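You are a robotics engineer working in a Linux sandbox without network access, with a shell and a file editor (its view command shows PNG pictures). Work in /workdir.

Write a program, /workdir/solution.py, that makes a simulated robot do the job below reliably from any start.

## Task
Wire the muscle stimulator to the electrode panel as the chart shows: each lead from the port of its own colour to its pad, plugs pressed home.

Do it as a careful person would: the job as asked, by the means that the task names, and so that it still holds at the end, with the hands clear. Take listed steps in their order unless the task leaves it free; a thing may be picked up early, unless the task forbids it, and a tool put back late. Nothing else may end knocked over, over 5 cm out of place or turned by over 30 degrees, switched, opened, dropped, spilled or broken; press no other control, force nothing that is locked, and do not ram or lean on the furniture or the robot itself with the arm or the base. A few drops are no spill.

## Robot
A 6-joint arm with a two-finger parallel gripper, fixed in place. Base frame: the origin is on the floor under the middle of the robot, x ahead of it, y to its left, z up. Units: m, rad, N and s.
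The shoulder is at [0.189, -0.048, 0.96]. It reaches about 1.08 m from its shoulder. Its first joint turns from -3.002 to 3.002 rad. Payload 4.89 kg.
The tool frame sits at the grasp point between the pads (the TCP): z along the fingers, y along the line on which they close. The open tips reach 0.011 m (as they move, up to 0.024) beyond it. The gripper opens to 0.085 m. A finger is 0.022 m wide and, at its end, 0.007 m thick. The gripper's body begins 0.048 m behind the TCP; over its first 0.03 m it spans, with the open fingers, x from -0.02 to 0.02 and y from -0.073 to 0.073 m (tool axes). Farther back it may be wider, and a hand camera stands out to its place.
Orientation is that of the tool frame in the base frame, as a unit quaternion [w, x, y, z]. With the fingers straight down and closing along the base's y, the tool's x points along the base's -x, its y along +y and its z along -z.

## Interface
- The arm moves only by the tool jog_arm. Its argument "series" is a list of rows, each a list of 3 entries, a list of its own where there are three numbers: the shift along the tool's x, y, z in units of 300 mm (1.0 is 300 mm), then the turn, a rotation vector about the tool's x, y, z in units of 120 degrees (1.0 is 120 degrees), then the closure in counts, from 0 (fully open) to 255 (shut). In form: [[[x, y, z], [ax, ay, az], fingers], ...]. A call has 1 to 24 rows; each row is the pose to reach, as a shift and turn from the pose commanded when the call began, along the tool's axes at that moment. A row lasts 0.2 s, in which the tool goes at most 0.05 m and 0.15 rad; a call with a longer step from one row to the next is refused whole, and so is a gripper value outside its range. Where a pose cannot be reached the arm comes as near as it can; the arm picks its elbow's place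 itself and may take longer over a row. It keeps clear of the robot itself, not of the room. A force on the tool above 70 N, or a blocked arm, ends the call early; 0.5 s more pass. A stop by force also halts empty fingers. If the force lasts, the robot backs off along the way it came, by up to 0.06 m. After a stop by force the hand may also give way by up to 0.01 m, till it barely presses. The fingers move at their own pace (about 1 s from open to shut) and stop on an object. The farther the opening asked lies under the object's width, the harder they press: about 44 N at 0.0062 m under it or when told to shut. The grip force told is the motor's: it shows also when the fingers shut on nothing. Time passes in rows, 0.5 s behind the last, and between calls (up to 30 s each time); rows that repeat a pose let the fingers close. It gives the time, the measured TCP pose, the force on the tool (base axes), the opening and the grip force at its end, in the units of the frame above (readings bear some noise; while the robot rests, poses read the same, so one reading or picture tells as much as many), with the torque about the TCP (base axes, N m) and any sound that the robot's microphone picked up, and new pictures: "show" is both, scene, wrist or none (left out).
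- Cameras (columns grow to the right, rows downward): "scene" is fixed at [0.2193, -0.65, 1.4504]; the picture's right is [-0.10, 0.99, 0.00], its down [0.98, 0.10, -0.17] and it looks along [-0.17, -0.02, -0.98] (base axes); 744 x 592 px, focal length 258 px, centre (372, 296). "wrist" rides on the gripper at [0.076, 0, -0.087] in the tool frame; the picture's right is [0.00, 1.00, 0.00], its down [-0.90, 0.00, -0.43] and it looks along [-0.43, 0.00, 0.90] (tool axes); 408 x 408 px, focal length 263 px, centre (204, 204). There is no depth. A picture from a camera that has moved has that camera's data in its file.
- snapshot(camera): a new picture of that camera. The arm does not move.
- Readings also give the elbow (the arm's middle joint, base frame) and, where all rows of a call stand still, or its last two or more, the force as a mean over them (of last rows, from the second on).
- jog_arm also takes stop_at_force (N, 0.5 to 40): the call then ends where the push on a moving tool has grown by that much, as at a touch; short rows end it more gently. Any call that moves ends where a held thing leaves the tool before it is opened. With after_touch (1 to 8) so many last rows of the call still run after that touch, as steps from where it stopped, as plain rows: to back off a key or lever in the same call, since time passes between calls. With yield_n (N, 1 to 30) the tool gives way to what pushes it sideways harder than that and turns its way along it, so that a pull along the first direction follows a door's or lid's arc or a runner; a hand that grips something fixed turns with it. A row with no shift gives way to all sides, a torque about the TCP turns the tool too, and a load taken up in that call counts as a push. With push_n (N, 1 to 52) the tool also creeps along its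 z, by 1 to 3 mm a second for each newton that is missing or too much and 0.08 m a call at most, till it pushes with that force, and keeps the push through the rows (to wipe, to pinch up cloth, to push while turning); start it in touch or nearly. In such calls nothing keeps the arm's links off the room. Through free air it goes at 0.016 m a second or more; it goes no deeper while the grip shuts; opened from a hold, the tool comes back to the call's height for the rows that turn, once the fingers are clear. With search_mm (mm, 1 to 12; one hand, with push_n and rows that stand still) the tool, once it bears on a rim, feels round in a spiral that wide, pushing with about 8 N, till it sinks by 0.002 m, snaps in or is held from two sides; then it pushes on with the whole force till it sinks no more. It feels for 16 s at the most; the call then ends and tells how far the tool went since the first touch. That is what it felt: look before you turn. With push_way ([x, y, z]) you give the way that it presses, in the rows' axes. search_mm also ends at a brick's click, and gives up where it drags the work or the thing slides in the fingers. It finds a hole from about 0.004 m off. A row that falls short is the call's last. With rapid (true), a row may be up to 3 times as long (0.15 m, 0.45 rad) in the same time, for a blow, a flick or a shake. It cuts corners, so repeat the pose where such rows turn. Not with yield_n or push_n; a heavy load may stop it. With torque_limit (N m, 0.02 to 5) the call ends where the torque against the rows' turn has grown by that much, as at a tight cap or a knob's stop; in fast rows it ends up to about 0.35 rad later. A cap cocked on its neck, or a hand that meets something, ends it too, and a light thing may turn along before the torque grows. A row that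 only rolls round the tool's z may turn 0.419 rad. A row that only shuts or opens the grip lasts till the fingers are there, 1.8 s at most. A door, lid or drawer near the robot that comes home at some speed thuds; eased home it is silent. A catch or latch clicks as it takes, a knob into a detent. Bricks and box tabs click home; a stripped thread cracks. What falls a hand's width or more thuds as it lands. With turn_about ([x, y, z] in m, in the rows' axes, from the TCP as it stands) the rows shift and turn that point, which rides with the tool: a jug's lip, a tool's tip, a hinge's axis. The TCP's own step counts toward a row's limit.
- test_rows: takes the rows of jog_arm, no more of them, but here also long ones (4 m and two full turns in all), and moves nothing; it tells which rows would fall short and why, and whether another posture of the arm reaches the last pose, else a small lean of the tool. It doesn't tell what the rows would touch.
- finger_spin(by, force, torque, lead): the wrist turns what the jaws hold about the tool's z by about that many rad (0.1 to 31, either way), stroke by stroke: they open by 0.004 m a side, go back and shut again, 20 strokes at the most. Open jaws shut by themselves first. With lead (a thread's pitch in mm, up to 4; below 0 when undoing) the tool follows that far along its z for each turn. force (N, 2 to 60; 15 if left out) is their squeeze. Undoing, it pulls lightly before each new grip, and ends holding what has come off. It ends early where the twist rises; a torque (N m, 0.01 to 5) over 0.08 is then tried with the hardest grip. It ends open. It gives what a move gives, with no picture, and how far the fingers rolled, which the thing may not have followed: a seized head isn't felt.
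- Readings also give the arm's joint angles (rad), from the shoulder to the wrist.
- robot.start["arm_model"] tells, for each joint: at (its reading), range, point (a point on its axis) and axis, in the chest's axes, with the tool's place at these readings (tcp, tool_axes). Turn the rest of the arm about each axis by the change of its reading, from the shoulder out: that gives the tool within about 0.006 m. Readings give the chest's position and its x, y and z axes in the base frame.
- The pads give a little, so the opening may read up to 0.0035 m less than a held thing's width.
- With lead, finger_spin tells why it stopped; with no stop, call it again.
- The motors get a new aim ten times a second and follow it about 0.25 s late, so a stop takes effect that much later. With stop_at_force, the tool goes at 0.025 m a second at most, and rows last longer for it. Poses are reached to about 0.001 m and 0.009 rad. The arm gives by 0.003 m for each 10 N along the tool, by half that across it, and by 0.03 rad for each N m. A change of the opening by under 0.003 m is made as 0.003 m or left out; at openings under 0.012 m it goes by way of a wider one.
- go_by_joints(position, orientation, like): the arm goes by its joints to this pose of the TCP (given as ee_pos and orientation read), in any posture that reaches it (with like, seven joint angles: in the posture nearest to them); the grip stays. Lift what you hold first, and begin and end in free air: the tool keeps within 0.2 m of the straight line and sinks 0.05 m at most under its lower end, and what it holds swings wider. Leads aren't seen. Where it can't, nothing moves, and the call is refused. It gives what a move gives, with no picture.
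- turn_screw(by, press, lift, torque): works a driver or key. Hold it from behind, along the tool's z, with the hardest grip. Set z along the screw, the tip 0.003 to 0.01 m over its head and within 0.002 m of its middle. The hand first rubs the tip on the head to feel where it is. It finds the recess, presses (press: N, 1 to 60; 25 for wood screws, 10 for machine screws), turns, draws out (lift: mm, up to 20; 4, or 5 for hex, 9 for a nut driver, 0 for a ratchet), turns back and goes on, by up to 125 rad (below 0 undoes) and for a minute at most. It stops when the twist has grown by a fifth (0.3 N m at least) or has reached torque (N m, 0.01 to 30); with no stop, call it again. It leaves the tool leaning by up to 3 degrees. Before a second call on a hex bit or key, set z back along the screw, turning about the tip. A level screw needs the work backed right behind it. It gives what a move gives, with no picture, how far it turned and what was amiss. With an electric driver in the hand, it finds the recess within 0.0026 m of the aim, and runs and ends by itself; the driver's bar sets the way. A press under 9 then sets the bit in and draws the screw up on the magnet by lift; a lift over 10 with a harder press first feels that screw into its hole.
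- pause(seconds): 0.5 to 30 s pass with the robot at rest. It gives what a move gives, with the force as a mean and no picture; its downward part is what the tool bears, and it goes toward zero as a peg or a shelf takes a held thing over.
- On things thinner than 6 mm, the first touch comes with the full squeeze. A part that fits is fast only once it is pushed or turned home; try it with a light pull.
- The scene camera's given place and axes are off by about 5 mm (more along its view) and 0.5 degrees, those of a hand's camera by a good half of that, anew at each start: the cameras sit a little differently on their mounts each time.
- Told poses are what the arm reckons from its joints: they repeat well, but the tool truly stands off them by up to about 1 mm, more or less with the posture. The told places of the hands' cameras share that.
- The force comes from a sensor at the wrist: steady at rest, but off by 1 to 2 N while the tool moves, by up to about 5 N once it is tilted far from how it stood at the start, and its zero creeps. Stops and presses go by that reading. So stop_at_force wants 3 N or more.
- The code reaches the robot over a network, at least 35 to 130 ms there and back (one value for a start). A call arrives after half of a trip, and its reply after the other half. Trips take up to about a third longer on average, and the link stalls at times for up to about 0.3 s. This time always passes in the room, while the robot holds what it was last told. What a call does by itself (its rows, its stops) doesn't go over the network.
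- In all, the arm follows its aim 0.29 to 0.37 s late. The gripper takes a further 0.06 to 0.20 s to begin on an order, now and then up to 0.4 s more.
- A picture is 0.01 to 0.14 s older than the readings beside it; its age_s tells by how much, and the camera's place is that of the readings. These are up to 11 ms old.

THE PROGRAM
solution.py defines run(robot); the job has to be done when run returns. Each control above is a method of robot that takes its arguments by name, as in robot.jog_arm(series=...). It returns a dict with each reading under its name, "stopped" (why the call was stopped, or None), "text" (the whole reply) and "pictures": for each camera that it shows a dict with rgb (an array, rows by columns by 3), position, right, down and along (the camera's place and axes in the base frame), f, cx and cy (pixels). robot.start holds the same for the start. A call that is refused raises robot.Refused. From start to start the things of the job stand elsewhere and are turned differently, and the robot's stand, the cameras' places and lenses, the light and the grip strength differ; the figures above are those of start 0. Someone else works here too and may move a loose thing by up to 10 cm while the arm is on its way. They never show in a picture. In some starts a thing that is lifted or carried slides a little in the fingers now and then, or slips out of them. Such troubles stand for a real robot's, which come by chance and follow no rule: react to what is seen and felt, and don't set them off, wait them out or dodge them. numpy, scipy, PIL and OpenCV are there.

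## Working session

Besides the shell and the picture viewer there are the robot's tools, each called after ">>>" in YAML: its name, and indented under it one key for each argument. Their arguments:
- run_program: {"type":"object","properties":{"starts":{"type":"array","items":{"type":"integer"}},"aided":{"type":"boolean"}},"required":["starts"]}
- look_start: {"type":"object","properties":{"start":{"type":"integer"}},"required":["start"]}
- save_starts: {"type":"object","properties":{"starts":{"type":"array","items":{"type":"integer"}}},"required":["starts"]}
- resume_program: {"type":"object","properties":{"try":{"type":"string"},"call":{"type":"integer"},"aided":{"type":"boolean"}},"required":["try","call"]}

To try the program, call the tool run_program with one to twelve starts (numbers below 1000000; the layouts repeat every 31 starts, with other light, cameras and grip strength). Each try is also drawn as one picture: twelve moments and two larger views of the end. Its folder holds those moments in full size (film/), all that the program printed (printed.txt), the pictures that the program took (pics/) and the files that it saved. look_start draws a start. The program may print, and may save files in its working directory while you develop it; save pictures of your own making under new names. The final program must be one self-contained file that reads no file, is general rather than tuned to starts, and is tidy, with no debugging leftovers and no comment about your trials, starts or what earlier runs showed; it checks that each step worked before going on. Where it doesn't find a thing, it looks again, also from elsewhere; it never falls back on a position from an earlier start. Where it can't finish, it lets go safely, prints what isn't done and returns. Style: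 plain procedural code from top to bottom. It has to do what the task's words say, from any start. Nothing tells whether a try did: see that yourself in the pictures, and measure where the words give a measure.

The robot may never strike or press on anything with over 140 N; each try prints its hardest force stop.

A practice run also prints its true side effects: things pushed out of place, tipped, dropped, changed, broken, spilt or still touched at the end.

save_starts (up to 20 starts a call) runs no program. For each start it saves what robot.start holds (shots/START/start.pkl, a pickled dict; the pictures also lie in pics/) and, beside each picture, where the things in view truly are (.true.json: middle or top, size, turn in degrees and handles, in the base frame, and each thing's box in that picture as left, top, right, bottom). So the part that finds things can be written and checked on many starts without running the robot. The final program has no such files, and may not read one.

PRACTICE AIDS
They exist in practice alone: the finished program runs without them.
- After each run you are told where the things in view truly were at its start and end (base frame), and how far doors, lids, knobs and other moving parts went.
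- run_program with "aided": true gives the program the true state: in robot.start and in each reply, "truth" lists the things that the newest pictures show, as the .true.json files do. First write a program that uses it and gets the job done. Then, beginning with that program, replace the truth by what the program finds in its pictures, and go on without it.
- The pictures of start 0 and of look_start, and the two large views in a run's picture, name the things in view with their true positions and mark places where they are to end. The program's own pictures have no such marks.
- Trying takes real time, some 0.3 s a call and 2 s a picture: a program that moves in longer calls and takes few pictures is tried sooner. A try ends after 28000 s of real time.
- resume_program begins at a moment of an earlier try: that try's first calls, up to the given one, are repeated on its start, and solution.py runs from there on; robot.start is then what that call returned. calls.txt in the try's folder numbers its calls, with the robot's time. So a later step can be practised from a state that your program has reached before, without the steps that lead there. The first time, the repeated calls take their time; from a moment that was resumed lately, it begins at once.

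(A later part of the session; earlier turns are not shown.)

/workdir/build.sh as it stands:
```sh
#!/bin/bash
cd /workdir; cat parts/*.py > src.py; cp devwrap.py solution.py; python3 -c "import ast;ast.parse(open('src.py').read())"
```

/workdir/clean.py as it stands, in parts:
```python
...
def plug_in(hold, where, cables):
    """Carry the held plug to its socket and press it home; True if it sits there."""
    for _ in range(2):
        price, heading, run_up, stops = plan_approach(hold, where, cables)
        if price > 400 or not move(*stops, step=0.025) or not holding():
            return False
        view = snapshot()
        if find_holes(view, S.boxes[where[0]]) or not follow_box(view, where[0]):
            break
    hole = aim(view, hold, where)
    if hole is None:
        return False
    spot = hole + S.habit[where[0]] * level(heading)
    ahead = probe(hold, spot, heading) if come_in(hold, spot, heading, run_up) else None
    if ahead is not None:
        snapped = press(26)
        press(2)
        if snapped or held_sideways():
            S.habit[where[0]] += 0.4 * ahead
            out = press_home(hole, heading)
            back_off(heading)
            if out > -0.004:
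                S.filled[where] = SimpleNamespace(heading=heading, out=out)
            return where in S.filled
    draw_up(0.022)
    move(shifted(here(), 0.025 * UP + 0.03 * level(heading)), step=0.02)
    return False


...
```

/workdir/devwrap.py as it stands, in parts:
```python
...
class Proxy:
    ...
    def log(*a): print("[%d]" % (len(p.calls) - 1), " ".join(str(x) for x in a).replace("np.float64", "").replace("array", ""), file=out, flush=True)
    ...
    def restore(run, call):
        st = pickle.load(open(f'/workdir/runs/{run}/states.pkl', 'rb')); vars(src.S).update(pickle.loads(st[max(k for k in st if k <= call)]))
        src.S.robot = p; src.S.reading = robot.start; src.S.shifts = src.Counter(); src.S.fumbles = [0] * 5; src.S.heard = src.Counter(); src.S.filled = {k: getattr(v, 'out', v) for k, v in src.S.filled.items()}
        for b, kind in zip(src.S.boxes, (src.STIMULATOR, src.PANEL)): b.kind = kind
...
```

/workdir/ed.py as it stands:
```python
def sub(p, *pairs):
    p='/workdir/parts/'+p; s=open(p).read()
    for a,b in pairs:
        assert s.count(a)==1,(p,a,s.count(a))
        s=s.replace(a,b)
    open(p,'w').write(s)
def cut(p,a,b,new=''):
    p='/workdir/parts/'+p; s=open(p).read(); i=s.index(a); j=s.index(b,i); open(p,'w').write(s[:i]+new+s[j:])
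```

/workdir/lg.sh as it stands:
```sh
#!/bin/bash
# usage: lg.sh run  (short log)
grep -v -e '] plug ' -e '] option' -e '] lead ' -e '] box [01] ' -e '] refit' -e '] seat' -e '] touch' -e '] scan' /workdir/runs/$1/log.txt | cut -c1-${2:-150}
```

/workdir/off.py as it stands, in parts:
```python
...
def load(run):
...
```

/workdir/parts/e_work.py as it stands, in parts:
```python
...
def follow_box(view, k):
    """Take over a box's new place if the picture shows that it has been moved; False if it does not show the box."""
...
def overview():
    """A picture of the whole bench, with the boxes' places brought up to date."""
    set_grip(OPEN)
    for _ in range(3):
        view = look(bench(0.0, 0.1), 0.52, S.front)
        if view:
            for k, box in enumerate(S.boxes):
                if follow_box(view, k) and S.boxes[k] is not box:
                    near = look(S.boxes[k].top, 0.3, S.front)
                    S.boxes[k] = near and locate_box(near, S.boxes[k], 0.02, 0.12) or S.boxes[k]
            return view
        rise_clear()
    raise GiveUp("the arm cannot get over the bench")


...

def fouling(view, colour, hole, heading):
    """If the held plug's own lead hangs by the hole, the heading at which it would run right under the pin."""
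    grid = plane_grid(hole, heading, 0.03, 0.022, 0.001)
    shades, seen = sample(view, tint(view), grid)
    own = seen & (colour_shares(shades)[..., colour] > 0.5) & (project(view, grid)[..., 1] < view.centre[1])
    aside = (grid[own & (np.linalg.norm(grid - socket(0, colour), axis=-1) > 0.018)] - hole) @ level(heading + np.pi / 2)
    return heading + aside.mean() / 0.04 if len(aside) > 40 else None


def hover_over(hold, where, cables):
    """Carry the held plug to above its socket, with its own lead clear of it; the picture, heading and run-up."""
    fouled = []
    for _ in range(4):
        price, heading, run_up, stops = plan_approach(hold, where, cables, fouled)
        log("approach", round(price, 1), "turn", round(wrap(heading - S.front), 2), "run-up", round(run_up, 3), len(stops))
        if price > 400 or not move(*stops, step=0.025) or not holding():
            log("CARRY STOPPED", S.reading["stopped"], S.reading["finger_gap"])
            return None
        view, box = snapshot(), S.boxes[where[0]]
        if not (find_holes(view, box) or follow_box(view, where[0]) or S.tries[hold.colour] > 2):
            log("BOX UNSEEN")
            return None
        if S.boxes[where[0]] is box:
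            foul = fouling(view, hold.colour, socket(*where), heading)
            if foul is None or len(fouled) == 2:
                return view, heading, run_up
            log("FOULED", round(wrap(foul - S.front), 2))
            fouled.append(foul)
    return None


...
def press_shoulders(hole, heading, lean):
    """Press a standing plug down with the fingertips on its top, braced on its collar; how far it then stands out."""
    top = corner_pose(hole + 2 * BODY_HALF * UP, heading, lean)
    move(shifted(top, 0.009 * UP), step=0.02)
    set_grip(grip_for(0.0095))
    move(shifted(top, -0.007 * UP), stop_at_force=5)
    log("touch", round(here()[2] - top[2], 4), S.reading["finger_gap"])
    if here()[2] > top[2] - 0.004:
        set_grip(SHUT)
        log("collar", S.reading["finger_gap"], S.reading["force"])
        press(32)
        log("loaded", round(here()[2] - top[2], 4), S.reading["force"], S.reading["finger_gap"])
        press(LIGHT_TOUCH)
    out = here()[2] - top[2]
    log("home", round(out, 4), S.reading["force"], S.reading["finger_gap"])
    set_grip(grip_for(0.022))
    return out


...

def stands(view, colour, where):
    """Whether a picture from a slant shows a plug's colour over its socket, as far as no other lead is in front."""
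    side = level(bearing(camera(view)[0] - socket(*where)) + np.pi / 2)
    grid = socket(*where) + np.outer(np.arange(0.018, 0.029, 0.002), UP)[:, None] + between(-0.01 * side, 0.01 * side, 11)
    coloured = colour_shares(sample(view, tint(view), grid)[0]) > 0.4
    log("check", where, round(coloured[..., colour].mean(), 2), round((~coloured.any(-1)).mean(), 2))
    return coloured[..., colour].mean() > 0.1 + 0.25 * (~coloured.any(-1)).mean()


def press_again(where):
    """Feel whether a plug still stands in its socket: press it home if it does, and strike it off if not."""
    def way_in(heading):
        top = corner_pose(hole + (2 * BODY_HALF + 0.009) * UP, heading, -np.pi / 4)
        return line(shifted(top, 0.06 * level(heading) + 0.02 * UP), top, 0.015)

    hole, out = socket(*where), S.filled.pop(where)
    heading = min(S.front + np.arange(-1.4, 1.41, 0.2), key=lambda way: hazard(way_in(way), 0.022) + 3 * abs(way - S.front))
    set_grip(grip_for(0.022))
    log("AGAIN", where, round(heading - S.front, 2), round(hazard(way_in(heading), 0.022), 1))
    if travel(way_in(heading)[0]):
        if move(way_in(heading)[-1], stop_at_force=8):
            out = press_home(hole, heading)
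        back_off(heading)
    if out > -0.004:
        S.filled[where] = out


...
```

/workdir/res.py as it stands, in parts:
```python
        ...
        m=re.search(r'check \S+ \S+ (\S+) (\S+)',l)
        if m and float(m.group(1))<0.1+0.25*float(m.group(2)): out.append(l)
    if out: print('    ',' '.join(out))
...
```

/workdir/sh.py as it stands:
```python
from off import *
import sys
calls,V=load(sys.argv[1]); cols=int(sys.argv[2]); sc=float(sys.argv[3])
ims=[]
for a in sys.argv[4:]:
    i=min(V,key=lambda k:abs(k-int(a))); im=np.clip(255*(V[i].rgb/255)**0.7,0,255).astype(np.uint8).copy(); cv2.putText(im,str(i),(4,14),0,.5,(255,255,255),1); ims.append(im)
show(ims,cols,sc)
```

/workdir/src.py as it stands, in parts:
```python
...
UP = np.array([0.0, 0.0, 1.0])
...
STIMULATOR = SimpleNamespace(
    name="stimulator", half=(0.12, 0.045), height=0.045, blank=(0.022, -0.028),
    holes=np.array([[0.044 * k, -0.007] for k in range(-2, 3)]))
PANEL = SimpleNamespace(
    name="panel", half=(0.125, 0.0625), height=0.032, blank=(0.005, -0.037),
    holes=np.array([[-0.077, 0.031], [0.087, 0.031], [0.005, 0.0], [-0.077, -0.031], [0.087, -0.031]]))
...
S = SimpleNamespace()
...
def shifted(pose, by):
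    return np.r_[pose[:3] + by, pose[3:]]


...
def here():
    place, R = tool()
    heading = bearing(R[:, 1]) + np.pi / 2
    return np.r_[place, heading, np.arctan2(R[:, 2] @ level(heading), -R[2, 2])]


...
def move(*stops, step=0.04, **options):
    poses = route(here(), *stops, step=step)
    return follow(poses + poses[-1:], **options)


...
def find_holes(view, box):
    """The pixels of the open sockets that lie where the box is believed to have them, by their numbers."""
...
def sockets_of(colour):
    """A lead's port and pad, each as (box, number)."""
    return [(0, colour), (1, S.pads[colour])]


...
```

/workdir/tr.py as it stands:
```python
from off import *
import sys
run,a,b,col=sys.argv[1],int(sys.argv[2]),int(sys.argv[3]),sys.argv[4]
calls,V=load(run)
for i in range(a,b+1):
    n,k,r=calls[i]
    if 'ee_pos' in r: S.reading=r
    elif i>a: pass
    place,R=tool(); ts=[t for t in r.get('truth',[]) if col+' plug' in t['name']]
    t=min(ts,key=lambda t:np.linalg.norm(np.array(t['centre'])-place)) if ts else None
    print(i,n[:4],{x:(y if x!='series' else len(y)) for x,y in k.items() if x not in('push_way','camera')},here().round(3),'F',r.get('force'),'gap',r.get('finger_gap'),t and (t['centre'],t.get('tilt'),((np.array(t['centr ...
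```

```bash
cd /workdir && ./lg.sh 046_start145 130 | tail -22; python3 tr.py 046_start145 390 412 blue | cut -c1-260;  ./lg.sh 046_start147 130 | tail -16; python3 tr.py 046_start147 392 412 green | cut -c1-260
```

```text
[379] collar 0.0076 [0.6, -3.9, 2.8]
[380] loaded -0.0004 [-1.3, 0.7, 31.0] 0.0076
[381] home -0.0 [0.5, -3.6, 5.4] 0.0076
[388] check (0, 0) 0.68 0.32
[388] check (0, 1) 0.7 0.3
[388] check (0, 2) 0.67 0.33
[388] check (0, 3) 0.26 0.53
[388] check (0, 4) 0.36 0.45
[390] check (1, 3) 0.71 0.29
[390] check (1, 2) 0.67 0.33
[390] check (1, 0) 0.8 0.18
[390] check (1, 1) 0.79 0.21
[391] AGAIN (1, 4) 0.0 0.0
[398] collar 0.0048 [-2.4, -3.7, 1.9]
[399] loaded 0.0033 [-1.4, -2.6, 5.1] 0.0
[400] home 0.0034 [-2.2, -2.3, 6.1] 0.0
[403] COMB -1 -0.0001 [0.5, -3.0, 3.6]
[408] collar 0.0067 [1.1, -3.4, 4.4]
[409] loaded 0.0009 [2.2, -0.2, 30.7] 0.0067
[410] home 0.001 [0.6, -3.2, 5.4] 0.0067
[415] FILLED 10
[415] real time 1732 cpu 61
390 snap {} [ 0.494 -0.493  1.159  3.079  0.225] F None gap None ([0.546, -0.404, 0.799], 0, array([-126.,   92.,  341.])) [] 
391 jog_ {'series': 1} [ 0.418 -0.625  0.949  3.075 -0.576] F [0.3, -1.8, 1.5] gap 0.0216 ([0.485, -0.716, 0.786], 1, array([ 27., -87., 177.])) [] 
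392 jog_ {'series': 5} [ 0.429 -0.713  0.85   3.07  -0.784] F [0.3, -3.5, 2.1] gap 0.0216 ([0.485, -0.716, 0.786], 1, array([ 5.,  1., 85.])) [] 
393 jog_ {'series': 3, 'stop_at_force': 8} [ 0.476 -0.717  0.834  3.071 -0.784] F [-2.1, -3.9, 2.8] gap 0.0216 ([0.486, -0.716, 0.787], 3, array([26.,  2., 40.])) [] 
394 jog_ {'series': 1} [ 0.476 -0.717  0.834  3.071 -0.784] F [-1.8, -4.0, 2.8] gap 0.0216 ([0.486, -0.716, 0.787], 3, array([26.,  1., 40.])) [] 
395 jog_ {'series': 2} [ 0.478 -0.717  0.834  3.07  -0.784] F [-1.6, -3.6, 2.2] gap 0.0216 ([0.486, -0.716, 0.787], 4, array([28.,  2., 39.])) [] 
396 jog_ {'series': 1} [ 0.478 -0.716  0.835  3.074 -0.784] F [-0.7, -2.3, 2.5] gap 0.0096 ([0.486, -0.718, 0.787], 4, array([28., -1., 40.])) [] 
397 jog_ {'series': 2, 'stop_at_force': 5} [ 0.477 -0.717  0.831  3.074 -0.784] F [-0.7, -2.9, 2.9] gap 0.01 ([0.485, -0.718, 0.787], 4, array([26., -1., 37.])) [] stopped in row 1: the force on the tool changed by
398 jog_ {'series': 1} [ 0.478 -0.718  0.836  3.076 -0.798] F [-2.4, -3.7, 1.9] gap 0.0048 ([0.489, -0.717, 0.787], 8, array([28.,  2., 42.])) [] stopped in row 1: the force on the tool passed its
399 jog_ {'series': 4, 'push_n': 32} [ 0.477 -0.719  0.828  3.082 -0.82 ] F [-1.4, -2.6, 5.1] gap 0.0 ([0.491, -0.718, 0.788], 15, array([20.,  2., 38.])) [] stopped in row 4: the held thing left the tool; th
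400 jog_ {'series': 4, 'push_n': 6} [ 0.477 -0.719  0.828  3.079 -0.818] F [-2.2, -2.3, 6.1] gap 0.0 ([0.491, -0.718, 0.788], 15, array([20.,  3., 38.])) [] 
401 jog_ {'series': 1} [ 0.476 -0.719  0.828  3.08  -0.813] F [-1.1, -3.5, 2.0] gap 0.0221 ([0.489, -0.716, 0.788], 10, array([21.,  4., 37.])) [] 
402 jog_ {'series': 3} [ 0.467 -0.716  0.807  3.071 -0.787] F [-0.3, -3.1, 2.7] gap 0.0221 ([0.487, -0.717, 0.788], 3, array([-1.,  1., 28.])) [] 
403 jog_ {'series': 2, 'stop_at_force': 4} [ 0.466 -0.716  0.797  3.071 -0.787] F [0.5, -3.0, 3.6] gap 0.0221 ([0.487, -0.717, 0.788], 3, array([-9.,  0., 21.])) [] stopped in row 2: the force on the tool changed by
404 jog_ {'series': 3, 'stop_at_force': 12} [ 0.492 -0.718  0.799  3.071 -0.787] F [-0.3, -3.2, 1.7] gap 0.0221 ([0.487, -0.717, 0.789], 3, array([11.,  0.,  3.])) [] 
405 jog_ {'series': 3} [ 0.477 -0.717  0.834  3.081 -0.778] F [0.4, -2.7, 1.2] gap 0.0221 ([0.485, -0.718, 0.789], 3, array([26., -1., 37.])) [] 
406 jog_ {'series': 1} [ 0.478 -0.717  0.833  3.081 -0.778] F [0.5, -3.1, 1.4] gap 0.0103 ([0.485, -0.718, 0.789], 5, array([26., -1., 37.])) [] 
407 jog_ {'series': 2, 'stop_at_force': 5} [ 0.477 -0.717  0.827  3.07  -0.789] F [-0.1, -3.1, 2.4] gap 0.0103 ([0.484, -0.718, 0.788], 6, array([22., -0., 33.])) [] stopped in row 2: the force on the tool changed by
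408 jog_ {'series': 1} [ 0.477 -0.717  0.828  3.07  -0.789] F [1.1, -3.4, 4.4] gap 0.0067 ([0.484, -0.717, 0.788], 5, array([23.,  1., 33.])) [] 
409 jog_ {'series': 4, 'push_n': 32} [ 0.477 -0.718  0.826  3.072 -0.804] F [2.2, -0.2, 30.7] gap 0.0067 ([0.484, -0.718, 0.787], 5, array([23.,  1., 32.])) [] 
410 jog_ {'series': 4, 'push_n': 6} [ 0.478 -0.718  0.826  3.069 -0.791] F [0.6, -3.2, 5.4] gap 0.0067 ([0.484, -0.718, 0.787], 5, array([23.,  0., 32.])) [] 
411 jog_ {'series': 1} [ 0.477 -0.718  0.824  3.069 -0.791] F [-0.3, -3.5, 2.2] gap 0.0221 ([0.485, -0.717, 0.787], 4, array([21.,  1., 32.])) [] 
412 jog_ {'series': 7} [ 0.377 -0.711  0.845  3.069 -0.791] F [0.7, -3.5, 2.1] gap 0.0221 ([0.485, -0.717, 0.787], 4, array([-35.,   2., 118.])) [] 
[390] check (0, 3) 0.64 0.36
[390] check (0, 4) 0.41 0.21
[392] check (1, 2) 0.64 0.36
[392] check (1, 0) 0.8 0.2
[392] check (1, 4) 0.73 0.27
[392] check (1, 1) 0.39 0.3
[393] AGAIN (1, 3) -0.0 0.0
[400] collar 0.0057 [-1.5, 1.2, -1.6]
[401] loaded 0.009 [-1.7, 4.1, 29.5] 0.0053
[402] home 0.01 [-1.1, 2.1, 5.6] 0.0053
[405] COMB -1 0.0004 [-2.6, 1.2, -0.6]
[410] collar 0.0063 [-2.1, 1.1, -1.5]
[411] loaded -0.0004 [-3.4, 5.5, 28.1] 0.0076
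[412] home 0.0 [-1.5, 4.0, 5.7] 0.0076
[417] FILLED 10
[417] real time 1882 cpu 61
392 snap {} [ 0.544 -0.509  1.158  1.722  0.228] F None gap None ([0.479, -0.493, 0.787], 2, array([-59., -60., 367.])) [] 
393 jog_ {'series': 1} [ 0.393 -0.433  0.948  1.723 -0.581] F [-1.0, 0.6, -1.1] gap 0.0221 ([0.479, -0.493, 0.787], 2, array([ 28.,  77., 174.])) [] 
394 jog_ {'series': 5} [ 0.47  -0.437  0.849  1.72  -0.781] F [-1.7, 0.6, -1.3] gap 0.0221 ([0.479, -0.493, 0.787], 2, array([ 4.,  1., 84.])) [] 
395 jog_ {'series': 3, 'stop_at_force': 8} [ 0.476 -0.483  0.834  1.72  -0.788] F [-1.8, 2.2, -0.7] gap 0.0221 ([0.479, -0.494, 0.787], 4, array([26.,  1., 41.])) [] 
396 jog_ {'series': 1} [ 0.477 -0.483  0.834  1.718 -0.786] F [-2.0, 2.1, -1.0] gap 0.0221 ([0.479, -0.494, 0.787], 4, array([26.,  1., 41.])) [] 
397 jog_ {'series': 2} [ 0.477 -0.484  0.834  1.72  -0.788] F [-2.1, 2.4, -0.8] gap 0.0221 ([0.479, -0.494, 0.787], 4, array([26.,  1., 40.])) [] 
398 jog_ {'series': 1} [ 0.477 -0.484  0.834  1.72  -0.79 ] F [-1.5, 1.6, -0.1] gap 0.0097 ([0.478, -0.494, 0.787], 4, array([26.,  0., 40.])) [] 
399 jog_ {'series': 2, 'stop_at_force': 5} [ 0.477 -0.484  0.834  1.72  -0.79 ] F [-1.9, 1.4, -1.0] gap 0.0092 ([0.478, -0.494, 0.787], 3, array([26., -0., 40.])) [] stopped in row 1: the force on the tool changed by
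400 jog_ {'series': 1} [ 0.476 -0.484  0.835  1.72  -0.791] F [-1.5, 1.2, -1.6] gap 0.0057 ([0.479, -0.494, 0.786], 2, array([28.,  1., 42.])) [] 
401 jog_ {'series': 4, 'push_n': 32} [ 0.478 -0.484  0.833  1.721 -0.816] F [-1.7, 4.1, 29.5] gap 0.0053 ([0.479, -0.494, 0.786], 3, array([27., -0., 40.])) [] 
402 jog_ {'series': 4, 'push_n': 6} [ 0.477 -0.484  0.834  1.72  -0.795] F [-1.1, 2.1, 5.6] gap 0.0053 ([0.479, -0.494, 0.786], 2, array([27.,  0., 41.])) [] 
403 jog_ {'series': 1} [ 0.477 -0.483  0.834  1.72  -0.795] F [-2.4, 0.9, -1.6] gap 0.0221 ([0.479, -0.493, 0.786], 2, array([28.,  0., 41.])) [] 
404 jog_ {'series': 3} [ 0.474 -0.474  0.805  1.718 -0.779] F [-2.2, 0.7, -1.4] gap 0.0225 ([0.479, -0.493, 0.786], 1, array([-1.,  2., 27.])) [] 
405 jog_ {'series': 2, 'stop_at_force': 4} [ 0.474 -0.473  0.797  1.729 -0.788] F [-2.6, 1.2, -0.6] gap 0.0225 ([0.479, -0.493, 0.786], 1, array([-7.,  1., 22.])) [] stopped in row 2: the force on the tool changed by
406 jog_ {'series': 3, 'stop_at_force': 12} [ 0.479 -0.499  0.798  1.719 -0.789] F [-2.5, 2.8, -0.3] gap 0.0229 ([0.479, -0.496, 0.787], 9, array([10.,  1.,  6.])) [] 
407 jog_ {'series': 3} [ 0.477 -0.484  0.833  1.716 -0.789] F [-2.1, 1.1, -2.3] gap 0.0221 ([0.479, -0.494, 0.787], 4, array([25.,  0., 40.])) [] 
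408 jog_ {'series': 1} [ 0.477 -0.484  0.833  1.72  -0.785] F [-3.2, 1.3, -2.3] gap 0.0061 ([0.479, -0.494, 0.787], 4, array([25.,  1., 40.])) [] 
409 jog_ {'series': 2, 'stop_at_force': 5} [ 0.477 -0.484  0.828  1.72  -0.789] F [-2.5, 1.3, -1.6] gap 0.0063 ([0.479, -0.494, 0.787], 3, array([22.,  1., 36.])) [] stopped in row 1: the force on the tool changed by
410 jog_ {'series': 1} [ 0.477 -0.484  0.828  1.72  -0.789] F [-2.1, 1.1, -1.5] gap 0.0063 ([0.479, -0.494, 0.787], 3, array([22.,  1., 36.])) [] 
411 jog_ {'series': 4, 'push_n': 32} [ 0.477 -0.484  0.824  1.718 -0.816] F [-3.4, 5.5, 28.1] gap 0.0076 ([0.479, -0.494, 0.786], 2, array([21., -0., 34.])) [] 
412 jog_ {'series': 4, 'push_n': 6} [ 0.477 -0.484  0.824  1.719 -0.798] F [-1.5, 4.0, 5.7] gap 0.0076 ([0.479, -0.494, 0.786], 2, array([20.,  0., 34.])) [] 
```

```bash
cd /workdir && python3 - <<'E'
from ed import *
sub('e_work.py',('''    move(shifted(top, -0.007 * UP), stop_at_force=5)
    log("touch", round(here()[2] - top[2], 4), S.reading["finger_gap"])
''','''    for _ in range(3):
        move(shifted(top, -0.007 * UP), stop_at_force=5)
        log("touch", round(here()[2] - top[2], 4), S.reading["finger_gap"], S.reading["force"])
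        if here()[2] < top[2] + 0.0062:
            break
'''))
E
./build.sh; grep -h "touch" runs/046_start145/log.txt runs/046_start147/log.txt | tail -14 | tr '\n' ';'; grep -h "\] touch" runs/04[26]*/log.txt runs/038*/log.txt | awk '{printf "%.3f\n",$3}' | sort -n | uniq -c; python3 -c "
import pickle
for r in ('046_start145','046_start147'): print(sorted(pickle.load(open(f'runs/{r}/states.pkl','rb')))[-2:])"
cat > exp_on.py <<'E'
restore("046_start145", 390); S.filled.update({(k, n): 0.0 for k in (0, 1) for n in range(5) if (k, n) not in S.filled})
for w in ((1,4),(1,3),(1,4),(1,2),(1,4)):
    press_again(w); overview()
log("FILLED", len(S.filled))
E
```

```text
[397] touch 0.006 0.01;[407] touch 0.002 0.0103;[61] touch 0.0002 0.0097;[93] touch 0.0004 0.0097;[131] touch 0.0002 0.0092;[165] touch 0.0004 0.0092;[203] touch 0.0001 0.0097;[236] touch 0.0006 0.0097;[274] touch 0.0002 0.0097;[307] touch 0.0004 0.0092;[347] touch 0.0004 0.0101;[380] touch 0.0005 0.0092;[399] touch 0.0093 0.0092;[409] touch 0.0032 0.0063;      2 -0.001
     30 -0.000
    231 0.000
     75 0.001
      2 0.002
      9 0.003
      3 0.005
      3 0.006
      1 0.009
[312, 350]
[312, 352]
```

>>> resume_program:
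  try: "046_start145"
  call: 390
  aided: true

```text
start 145: the program ran to its end; ended at 746 s after 75 calls; force stops 0; side effects: none; picture: runs/047_start145/film.png
truly, at the start (base frame, m): blue lead middle [0.28, -0.575, 0.743]; blue plug middle [0.28, -0.344, 0.747], turned -68.0 degrees; blue plug middle [0.28, -0.807, 0.747], turned -111.0 degrees; yellow lead middle [0.314, -0.451, 0.743]; yellow plug middle [0.322, -0.22, 0.747], turned -112.0 degrees; yellow plug middle [0.306, -0.683, 0.747], turned -94.0 degrees; green lead middle [0.355, -0.502, 0.743]; green plug middle [0.354, -0.27, 0.747], turned -60.0 degrees; green plug middle [0.356, -0.733, 0.747], turned -102.0 degrees; orange lead middle [0.426, -0.481, 0.743]; orange plug middle [0.457, -0.254, 0.747], turned -145.0 degrees; orange plug middle [0.395, -0.709, 0.747], turned -108.0 degrees; red lead middle [0.43, -0.499, 0.744]; red plug middle [0.424, -0.268, 0.747], turned -6.0 degrees; red plug middle [0.425, -0.729, 0.747], turned -87.0 degrees; black thumb nut middle [0.415, -0.143, 0.747], turned 90.0 degrees
truly, at the end (base frame, m): blue lead middle [0.564, -0.57, 0.814]; blue plug middle [0.546, -0.404, 0.799], turned -5.0 degrees; blue plug middle [0.485, -0.717, 0.786], turned 172.0 degrees; yellow lead middle [0.622, -0.466, 0.812]; yellow plug middle [0.547, -0.36, 0.799], turned -4.0 degrees; yellow plug middle [0.557, -0.556, 0.786], turned 176.0 degrees; green lead middle [0.542, -0.435, 0.837]; green plug middle [0.55, -0.272, 0.799], turned -4.0 degrees; green plug middle [0.494, -0.553, 0.786], turned 175.0 degrees; orange lead middle [0.554, -0.592, 0.848]; orange plug middle [0.544, -0.448, 0.799], turned -4.0 degrees; orange plug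 middle [0.547, -0.72, 0.786], turned -149.0 degrees; red lead middle [0.579, -0.487, 0.848]; red plug middle [0.549, -0.316, 0.799], turned -5.0 degrees; red plug middle [0.521, -0.637, 0.786], turned 164.0 degrees; muscle stimulator middle [0.555, -0.36, 0.762], turned -92.0 degrees
truly, parts that move: green mailer left inner wall turns from 90 (shut) to 0 (open) degrees: 0 at the start, 0 to 0 on the way, 0 at the end
```

```bash
cd /workdir && grep -v "\] box" runs/047_start145/log.txt | cut -c1-120;  python3 tr.py 047_start145 2 13 blue | cut -c1-230
```

```text
[1] AGAIN (1, 4) 0.0 0.0
[7] touch 0.0009 0.01 [-0.5, -2.2, 3.8]
[8] collar 0.0076 [-0.2, -3.4, 2.1]
[9] loaded 0.0001 [-1.7, 0.6, 30.4] 0.0076
[10] home 0.0003 [-1.6, -2.2, 6.1] 0.0076
[16] AGAIN (1, 3) 0.0 0.0
[22] touch 0.0002 0.01 [-0.8, -2.9, 2.6]
[23] collar 0.0079 [-0.1, -1.8, 1.9]
[24] loaded -0.0 [1.4, 2.1, 31.8] 0.0079
[25] home 0.0002 [0.8, -2.8, 6.4] 0.0079
[31] AGAIN (1, 4) 0.0 0.0
[37] touch 0.0001 0.0103 [-0.4, -2.3, 3.2]
[38] collar 0.0079 [-0.5, -3.4, 2.1]
[39] loaded -0.0003 [0.7, 2.3, 31.7] 0.0079
[40] home -0.0001 [0.3, -2.4, 6.1] 0.0079
[46] AGAIN (1, 2) -0.2 2.4
[52] touch -0.0011 0.0137 [-1.5, -4.3, 2.1]
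[53] collar 0.0137 [-2.1, -3.9, 1.2]
[54] loaded -0.0017 [-2.2, 1.3, 30.6] 0.0137
[55] home -0.0015 [-3.9, -1.1, 7.0] 0.0137
[61] AGAIN (1, 4) 0.0 0.0
[67] touch -0.0003 0.01 [0.0, -2.4, 3.0]
[68] collar 0.0079 [0.5, -4.1, 3.2]
[69] loaded -0.0005 [-1.1, 3.2, 31.7] 0.0079
[70] home -0.0003 [-0.2, -1.9, 6.8] 0.0079
[75] FILLED 10
[75] real time 309 cpu 3
2 jog_ {'series': 5} [ 0.429 -0.713  0.85   3.07  -0.784] F [-0.2, -3.0, 2.3] gap 0.0216 ([0.485, -0.716, 0.786], 1, array([ 5.,  1., 85.])) [] 
3 jog_ {'series': 3, 'stop_at_force': 8} [ 0.477 -0.717  0.835  3.073 -0.782] F [-2.0, -3.7, 1.9] gap 0.0216 ([0.486, -0.716, 0.787], 4, array([27.,  1., 40.])) [] 
4 jog_ {'series': 1} [ 0.477 -0.716  0.835  3.07  -0.784] F [-2.0, -3.5, 1.7] gap 0.0216 ([0.486, -0.716, 0.787], 4, array([27.,  1., 40.])) [] 
5 jog_ {'series': 2} [ 0.476 -0.717  0.834  3.081 -0.784] F [-1.3, -3.0, 2.7] gap 0.0216 ([0.486, -0.717, 0.787], 3, array([26.,  0., 40.])) [] 
6 jog_ {'series': 1} [ 0.477 -0.716  0.834  3.079 -0.784] F [-0.8, -1.9, 2.7] gap 0.0096 ([0.486, -0.718, 0.787], 4, array([27., -1., 40.])) [] 
7 jog_ {'series': 2, 'stop_at_force': 5} [ 0.477 -0.716  0.826  3.072 -0.785] F [-0.5, -2.2, 3.8] gap 0.01 ([0.486, -0.718, 0.787], 4, array([21., -1., 34.])) [] stopped in row 2: the force on the tool changed by
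8 jog_ {'series': 1} [ 0.477 -0.716  0.826  3.071 -0.785] F [-0.2, -3.4, 2.1] gap 0.0076 ([0.486, -0.717, 0.787], 2, array([21.,  0., 34.])) [] 
9 jog_ {'series': 4, 'push_n': 32} [ 0.476 -0.718  0.825  3.073 -0.802] F [-1.7, 0.6, 30.4] gap 0.0076 ([0.485, -0.718, 0.786], 3, array([22.,  1., 34.])) [] 
10 jog_ {'series': 4, 'push_n': 6} [ 0.476 -0.717  0.825  3.073 -0.785] F [-1.6, -2.2, 6.1] gap 0.0076 ([0.485, -0.717, 0.786], 3, array([22.,  1., 34.])) [] 
11 jog_ {'series': 1} [ 0.476 -0.717  0.825  3.071 -0.785] F [-0.1, -3.2, 2.1] gap 0.0216 ([0.485, -0.717, 0.786], 3, array([22.,  1., 34.])) [] 
12 jog_ {'series': 7} [ 0.378 -0.71   0.843  3.071 -0.785] F [0.0, -3.6, 1.8] gap 0.0216 ([0.485, -0.717, 0.786], 2, array([-35.,   1., 116.])) [] 
13 jog_ {'series': 1} [ 0.378 -0.71   0.843  3.071 -0.785] F [-0.1, -3.4, 1.9] gap 0.0852 ([0.485, -0.717, 0.786], 2, array([-35.,   1., 116.])) [] 
```

```bash
cd /workdir && rm exp_on.py; python3 - <<'E'
from ed import *
sub('e_work.py',('''    for _ in range(3):
        move(shifted(top, -0.007 * UP), stop_at_force=5)''','''    for _ in range(2):
        move(shifted(top, -0.007 * UP), stop_at_force=5)'''),('top[2] + 0.0062','top[2] + 0.004'))
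E
./build.sh; ./lg.sh 046_start150 150 | grep -v -E "\] (gap|collar|loaded|pushed|check)" | sed -n '/^\[25[0-9]\]/,/^\[42[0-9]\]/p' | head -60; python3 sh.py 046_start150 4 1 256 264 271 282 305 315 345 365
```

```text
[255] CHOICE 4 (0, 4) (0.785, (0.027), 0.0, 0.0022, (0.0))
[255] travel 1.4 3
[258] travel 4.4 3
[268] approach 4.6 turn 0.0 run-up 0.0 2
[271] BOX UNSEEN
[271] FAILED
[285] CHOICE 4 (0, 4) (0.785, (0.027), 0.0, 0.0022, (0.0))
[287] TILT [ 0.9297 -0.3183  0.7474] 0.0 (([ 0.9306, -0.3179,  0.7471]), (-0.01), (-0.85), (0.1))
[287] travel 1.5 3
[290] travel 4.4 3
[301] FLATTENED 0.0164 0.0
[302] approach 5.6 turn 0.0 run-up 0.0 2
[305] BOX UNSEEN
[305] FAILED
[319] CHOICE 4 (0, 4) (0.785, (0.027), 0.0, 0.0022, (0.0))
[321] TILT [ 0.9304 -0.3186  0.7472] 0.0 (([ 0.9313, -0.3181,  0.7471]), (-0.02), (-0.78), (0.11))
[321] means 4 plan_body_lift 2.7
[321] means 4 plan_pin_lift None
[321] means 4 plan_draw 1.0
[321] means 4 plan_slide None
[321] shift 4 plan_draw namespace(price=(1.0), pose=([ 0.8975, -0.3249,  0.7649,  6.4487,  0.    ]), gap=0.02, way=(6.448702344409998), near=True)
[328] pinched [ 0.0002  0.0001  0.0003 -0.0034  0.0003] 0.0021
[329] place [-0.0302  0.0153 -0.0002 -0.276   0.    ]
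[342] CHOICE 4 (0, 4) (0.785, (0.027), 0.0, 0.0022, (0.0))
[344] TILT [ 0.9016 -0.3144  0.7473] 0.0 (([ 0.9027, -0.3139,  0.7469]), (0.0), (-0.79), (0.11))
[344] travel 1.5 3
[347] travel 4.4 3
[358] FLATTENED 0.0161 0.0001
[359] approach 5.6 turn 0.0 run-up 0.0 2
[362] hover False slide 0.001 0.09 [-0.0032  0.      0.0232]
[365] probe 0 0 0.005 [-0.1, 5.8, 14.4]
[374] home 0.0002 [0.4, 4.0, 6.7] 0.0075
[381] CHOICE 4 (1, 1) (0.785, (0.027), 0.0, 0.0052, (1.5))
[383] TILT [ 0.5046 -0.3664  0.7495] -0.0 (([ 0.5042, -0.3664,  0.747 ]), (0.01), (-0.32), (0.11))
[396] approach 6.9 turn 1.0 run-up 0.0 4
[399] hover [ 0.0006 -0.0005  0.    ] slide 0.0 0.09 [-0.0058  0.      0.026 ]
[402] probe 0 0 0.0047 [0.8, 3.9, 12.5]
[411] home 0.0002 [-1.2, 4.0, 7.3] 0.0075
[422] CHOICE 0 (0, 0) (0.785, (0.027), 0.0, 0.0022, (0.0))
```

View /workdir/v/a.png

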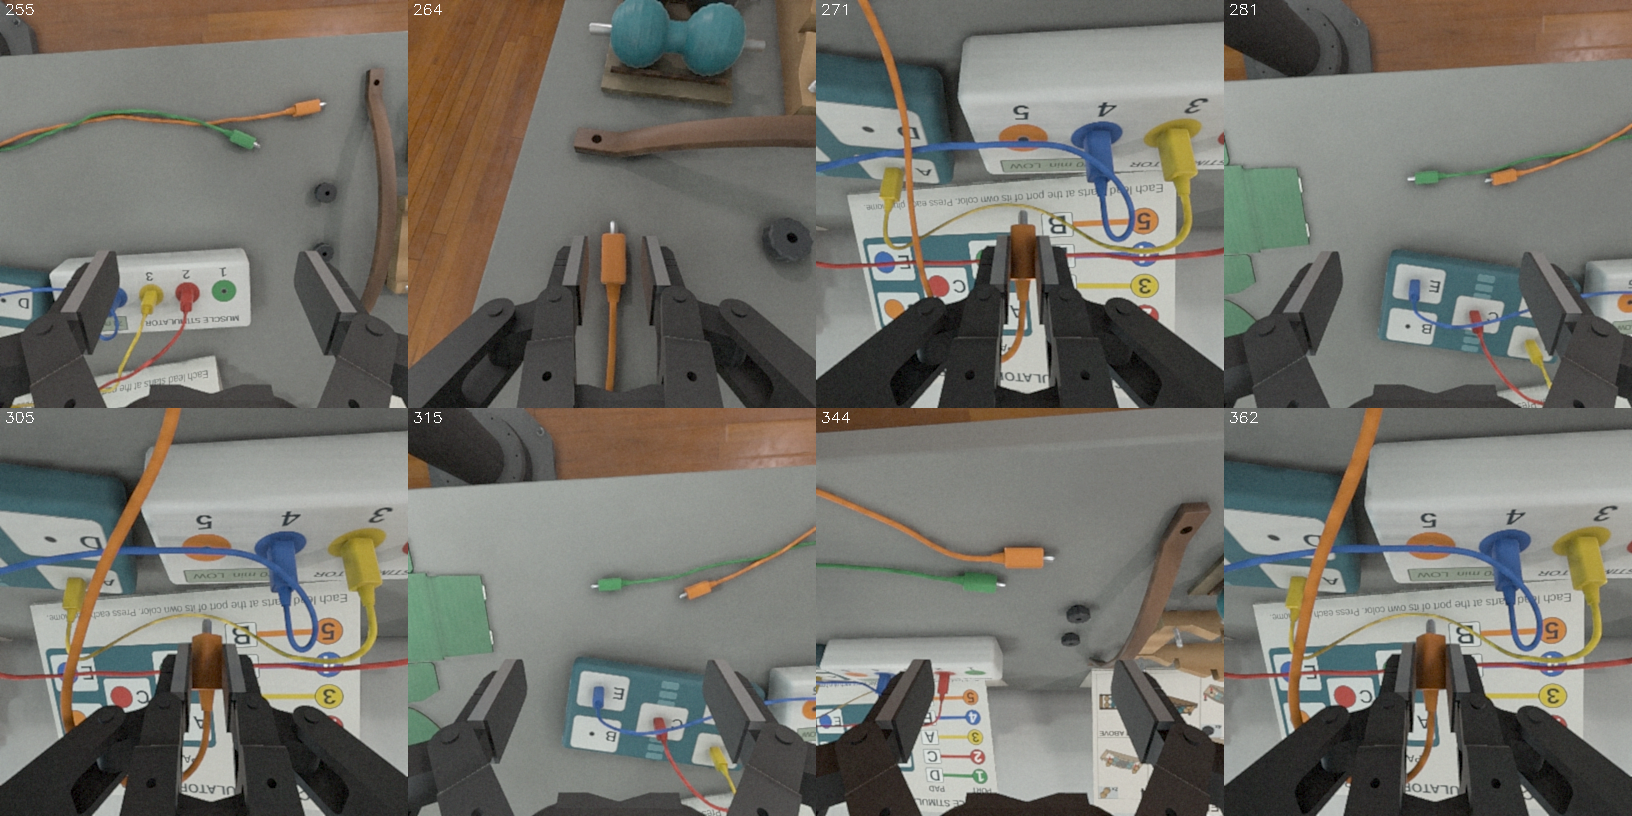

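```bash
cd /workdir && python3 - <<'E'
from ed import *
s=open('parts/e_work.py').read()
i=s.index('def stands('); j=s.index('def press_again(')
st=s[i:j]; s=s[:i]+s[j:]
s=s.replace('def fouling(', st+'''def box_shows(view, k):
    """Whether a picture shows a box where it is believed to be, by its holes or its plugs, or else where it now is."""
    standing = [colour for colour in range(5) if sockets_of(colour)[k] in S.filled]
    return (find_holes(view, S.boxes[k]) or follow_box(view, k)
            or any(stands(view, colour, sockets_of(colour)[k]) for colour in standing))


def fouling(''')
s=s.replace("if not (find_holes(view, box) or follow_box(view, where[0]) or S.tries[hold.colour] > 2):","if not box_shows(view, where[0]) and S.tries[hold.colour] < 3:")
open('parts/e_work.py','w').write(s)
E
./build.sh; python3 - <<'E'
from off import *
calls,V=load('046_start150'); st=pickle.load(open('runs/046_start150/states.pkl','rb'))
for i in (271,305):
    vars(S).update(pickle.loads(st[max(k for k in st if k<i)]))
    for b,kind in zip(S.boxes,(STIMULATOR,PANEL)): b.kind=kind
    print(box_shows(V[i],0))
    S.boxes[0].top=S.boxes[0].top+[0.02,0.02,0]; print('moved',box_shows(V[i],0))
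E
cat final.sh; ./final.sh; wc -l solution.py
```

```text
   box 0 None
   check (0, 1) 0.0 1.0
   check (0, 2) 0.79 0.21
True
   box 0 None
   check (0, 1) 0.33 0.67
moved True
   box 0 None
   check (0, 1) 0.0 1.0
   check (0, 2) 0.74 0.26
True
   box 0 None
   check (0, 1) 0.33 0.67
moved True
#!/bin/bash
cd /workdir; cat parts/*.py | grep -v -E '^\s*(if [^:]*: )?log\(' > clean.py; python3 -c "import ast;ast.parse(open('clean.py').read())" && cp clean.py solution.py; grep -n 'log(' solution.py; awk 'length>120{print FILENAME": "FNR": "length}' solution.py; wc -l solution.py
solution.py: 503: 121
solution.py: 655: 122
solution.py: 690: 124
solution.py: 821: 121
solution.py: 830: 121
solution.py: 837: 130
solution.py: 848: 125
solution.py: 849: 124
solution.py: 936: 122
solution.py: 990: 133
solution.py: 1257: 121
solution.py: 1317: 123
solution.py: 1385: 121
solution.py: 1392: 122
solution.py: 1409: 121
solution.py: 1466: 125
solution.py: 1577: 124
1703 solution.py
1703 solution.py
```

```bash
cd /workdir && python3 - <<'E'
from ed import *
sub('e_work.py',('> 0.1 + 0.25 * (~coloured','> 0.1 + 0.4 * (~coloured'))
s=open('res.py').read().replace('0.1+0.25*','0.1+0.4*'); open('res.py','w').write(s)
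E
./final.sh >/dev/null; awk 'length>120{print FNR": "$0}' solution.py
```

```text
503:     real, imaginary, size = (np.bincount(rims, part.ravel(), count + 1) for part in (shades.real, shades.imag, rims > 0))
655:     corners = np.array(list(itertools.product((-1, 1), repeat=3))) * (np.array([BODY_HALF, PLUG_HALF, PLUG_HALF]) - 0.001)
690:                                      bounds=([-np.inf, -np.inf, 0] + [-np.inf] * 3 + [-1], [np.inf] * 6 + [2]), max_nfev=25)
821:     return np.vstack([np.c_[pose[:3] + hand[:, :3] @ axes(pose).T, hand[:, 3]], np.c_[links, np.full(len(links), 0.05)]])
830:     return np.min([block_distance(points, box.top - box.kind.height * UP, Rotation.from_rotvec(box.yaw * UP).as_matrix(),
837:             and (abs([(point - box.top) @ level(box.yaw + turn) for turn in (0, np.pi / 2)] / np.array(box.kind.half)) < 1).all()]
848:     distances = [box_distance(points), np.maximum(charts, height - 0.33), np.where(radii > 0, height - 0.005, height + 0.01)]
849:     distances += [block_distance(points, socket(*where) + 0.02 * UP, np.eye(3), [0.008, 0.008, 0.02]) for where in S.filled]
936:     missed = sum(other.colour == plug.colour and np.linalg.norm(other.centre - plug.centre) < 0.012 for other in S.missed)
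990:                   for right, ahead in ((-0.36, 0.2), (-0.27, 0.0), (-0.09, 0.0), (0.09, 0.0), (0.27, 0.0), (0.36, 0.2), (0.0, 0.25))]
1257:     """Lift a lead by its far end and draw it in, to bring back a plug that is out of sight, as over the table's edge."""
1317:     means = [(plan_body_lift, lift_aside), (plan_pin_lift, lift_aside), (plan_draw, draw_aside), (plan_slide, slide_aside)]
1385:             ways.append((2 * price + first + last - (0 if hold.anchors else 40 * out), heading, run_up, stops + [hover]))
1392:     grid = socket(*where) + np.outer(np.arange(0.018, 0.029, 0.002), UP)[:, None] + between(-0.01 * side, 0.01 * side, 11)
1409:     aside = (grid[own & (np.linalg.norm(grid - socket(0, colour), axis=-1) > 0.018)] - hole) @ level(heading + np.pi / 2)
1466:     offsets = [(0, 0), (3, 0), (-3, 0), (6, 0), (-6, 0), (1.5, 2.5), (1.5, -2.5), (-1.5, 2.5), (-1.5, -2.5), (9, 0), (-9, 0)]
1577:     heading = min(S.front + np.arange(-1.4, 1.41, 0.2), key=lambda way: hazard(way_in(way), 0.022) + 3 * abs(way - S.front))
```

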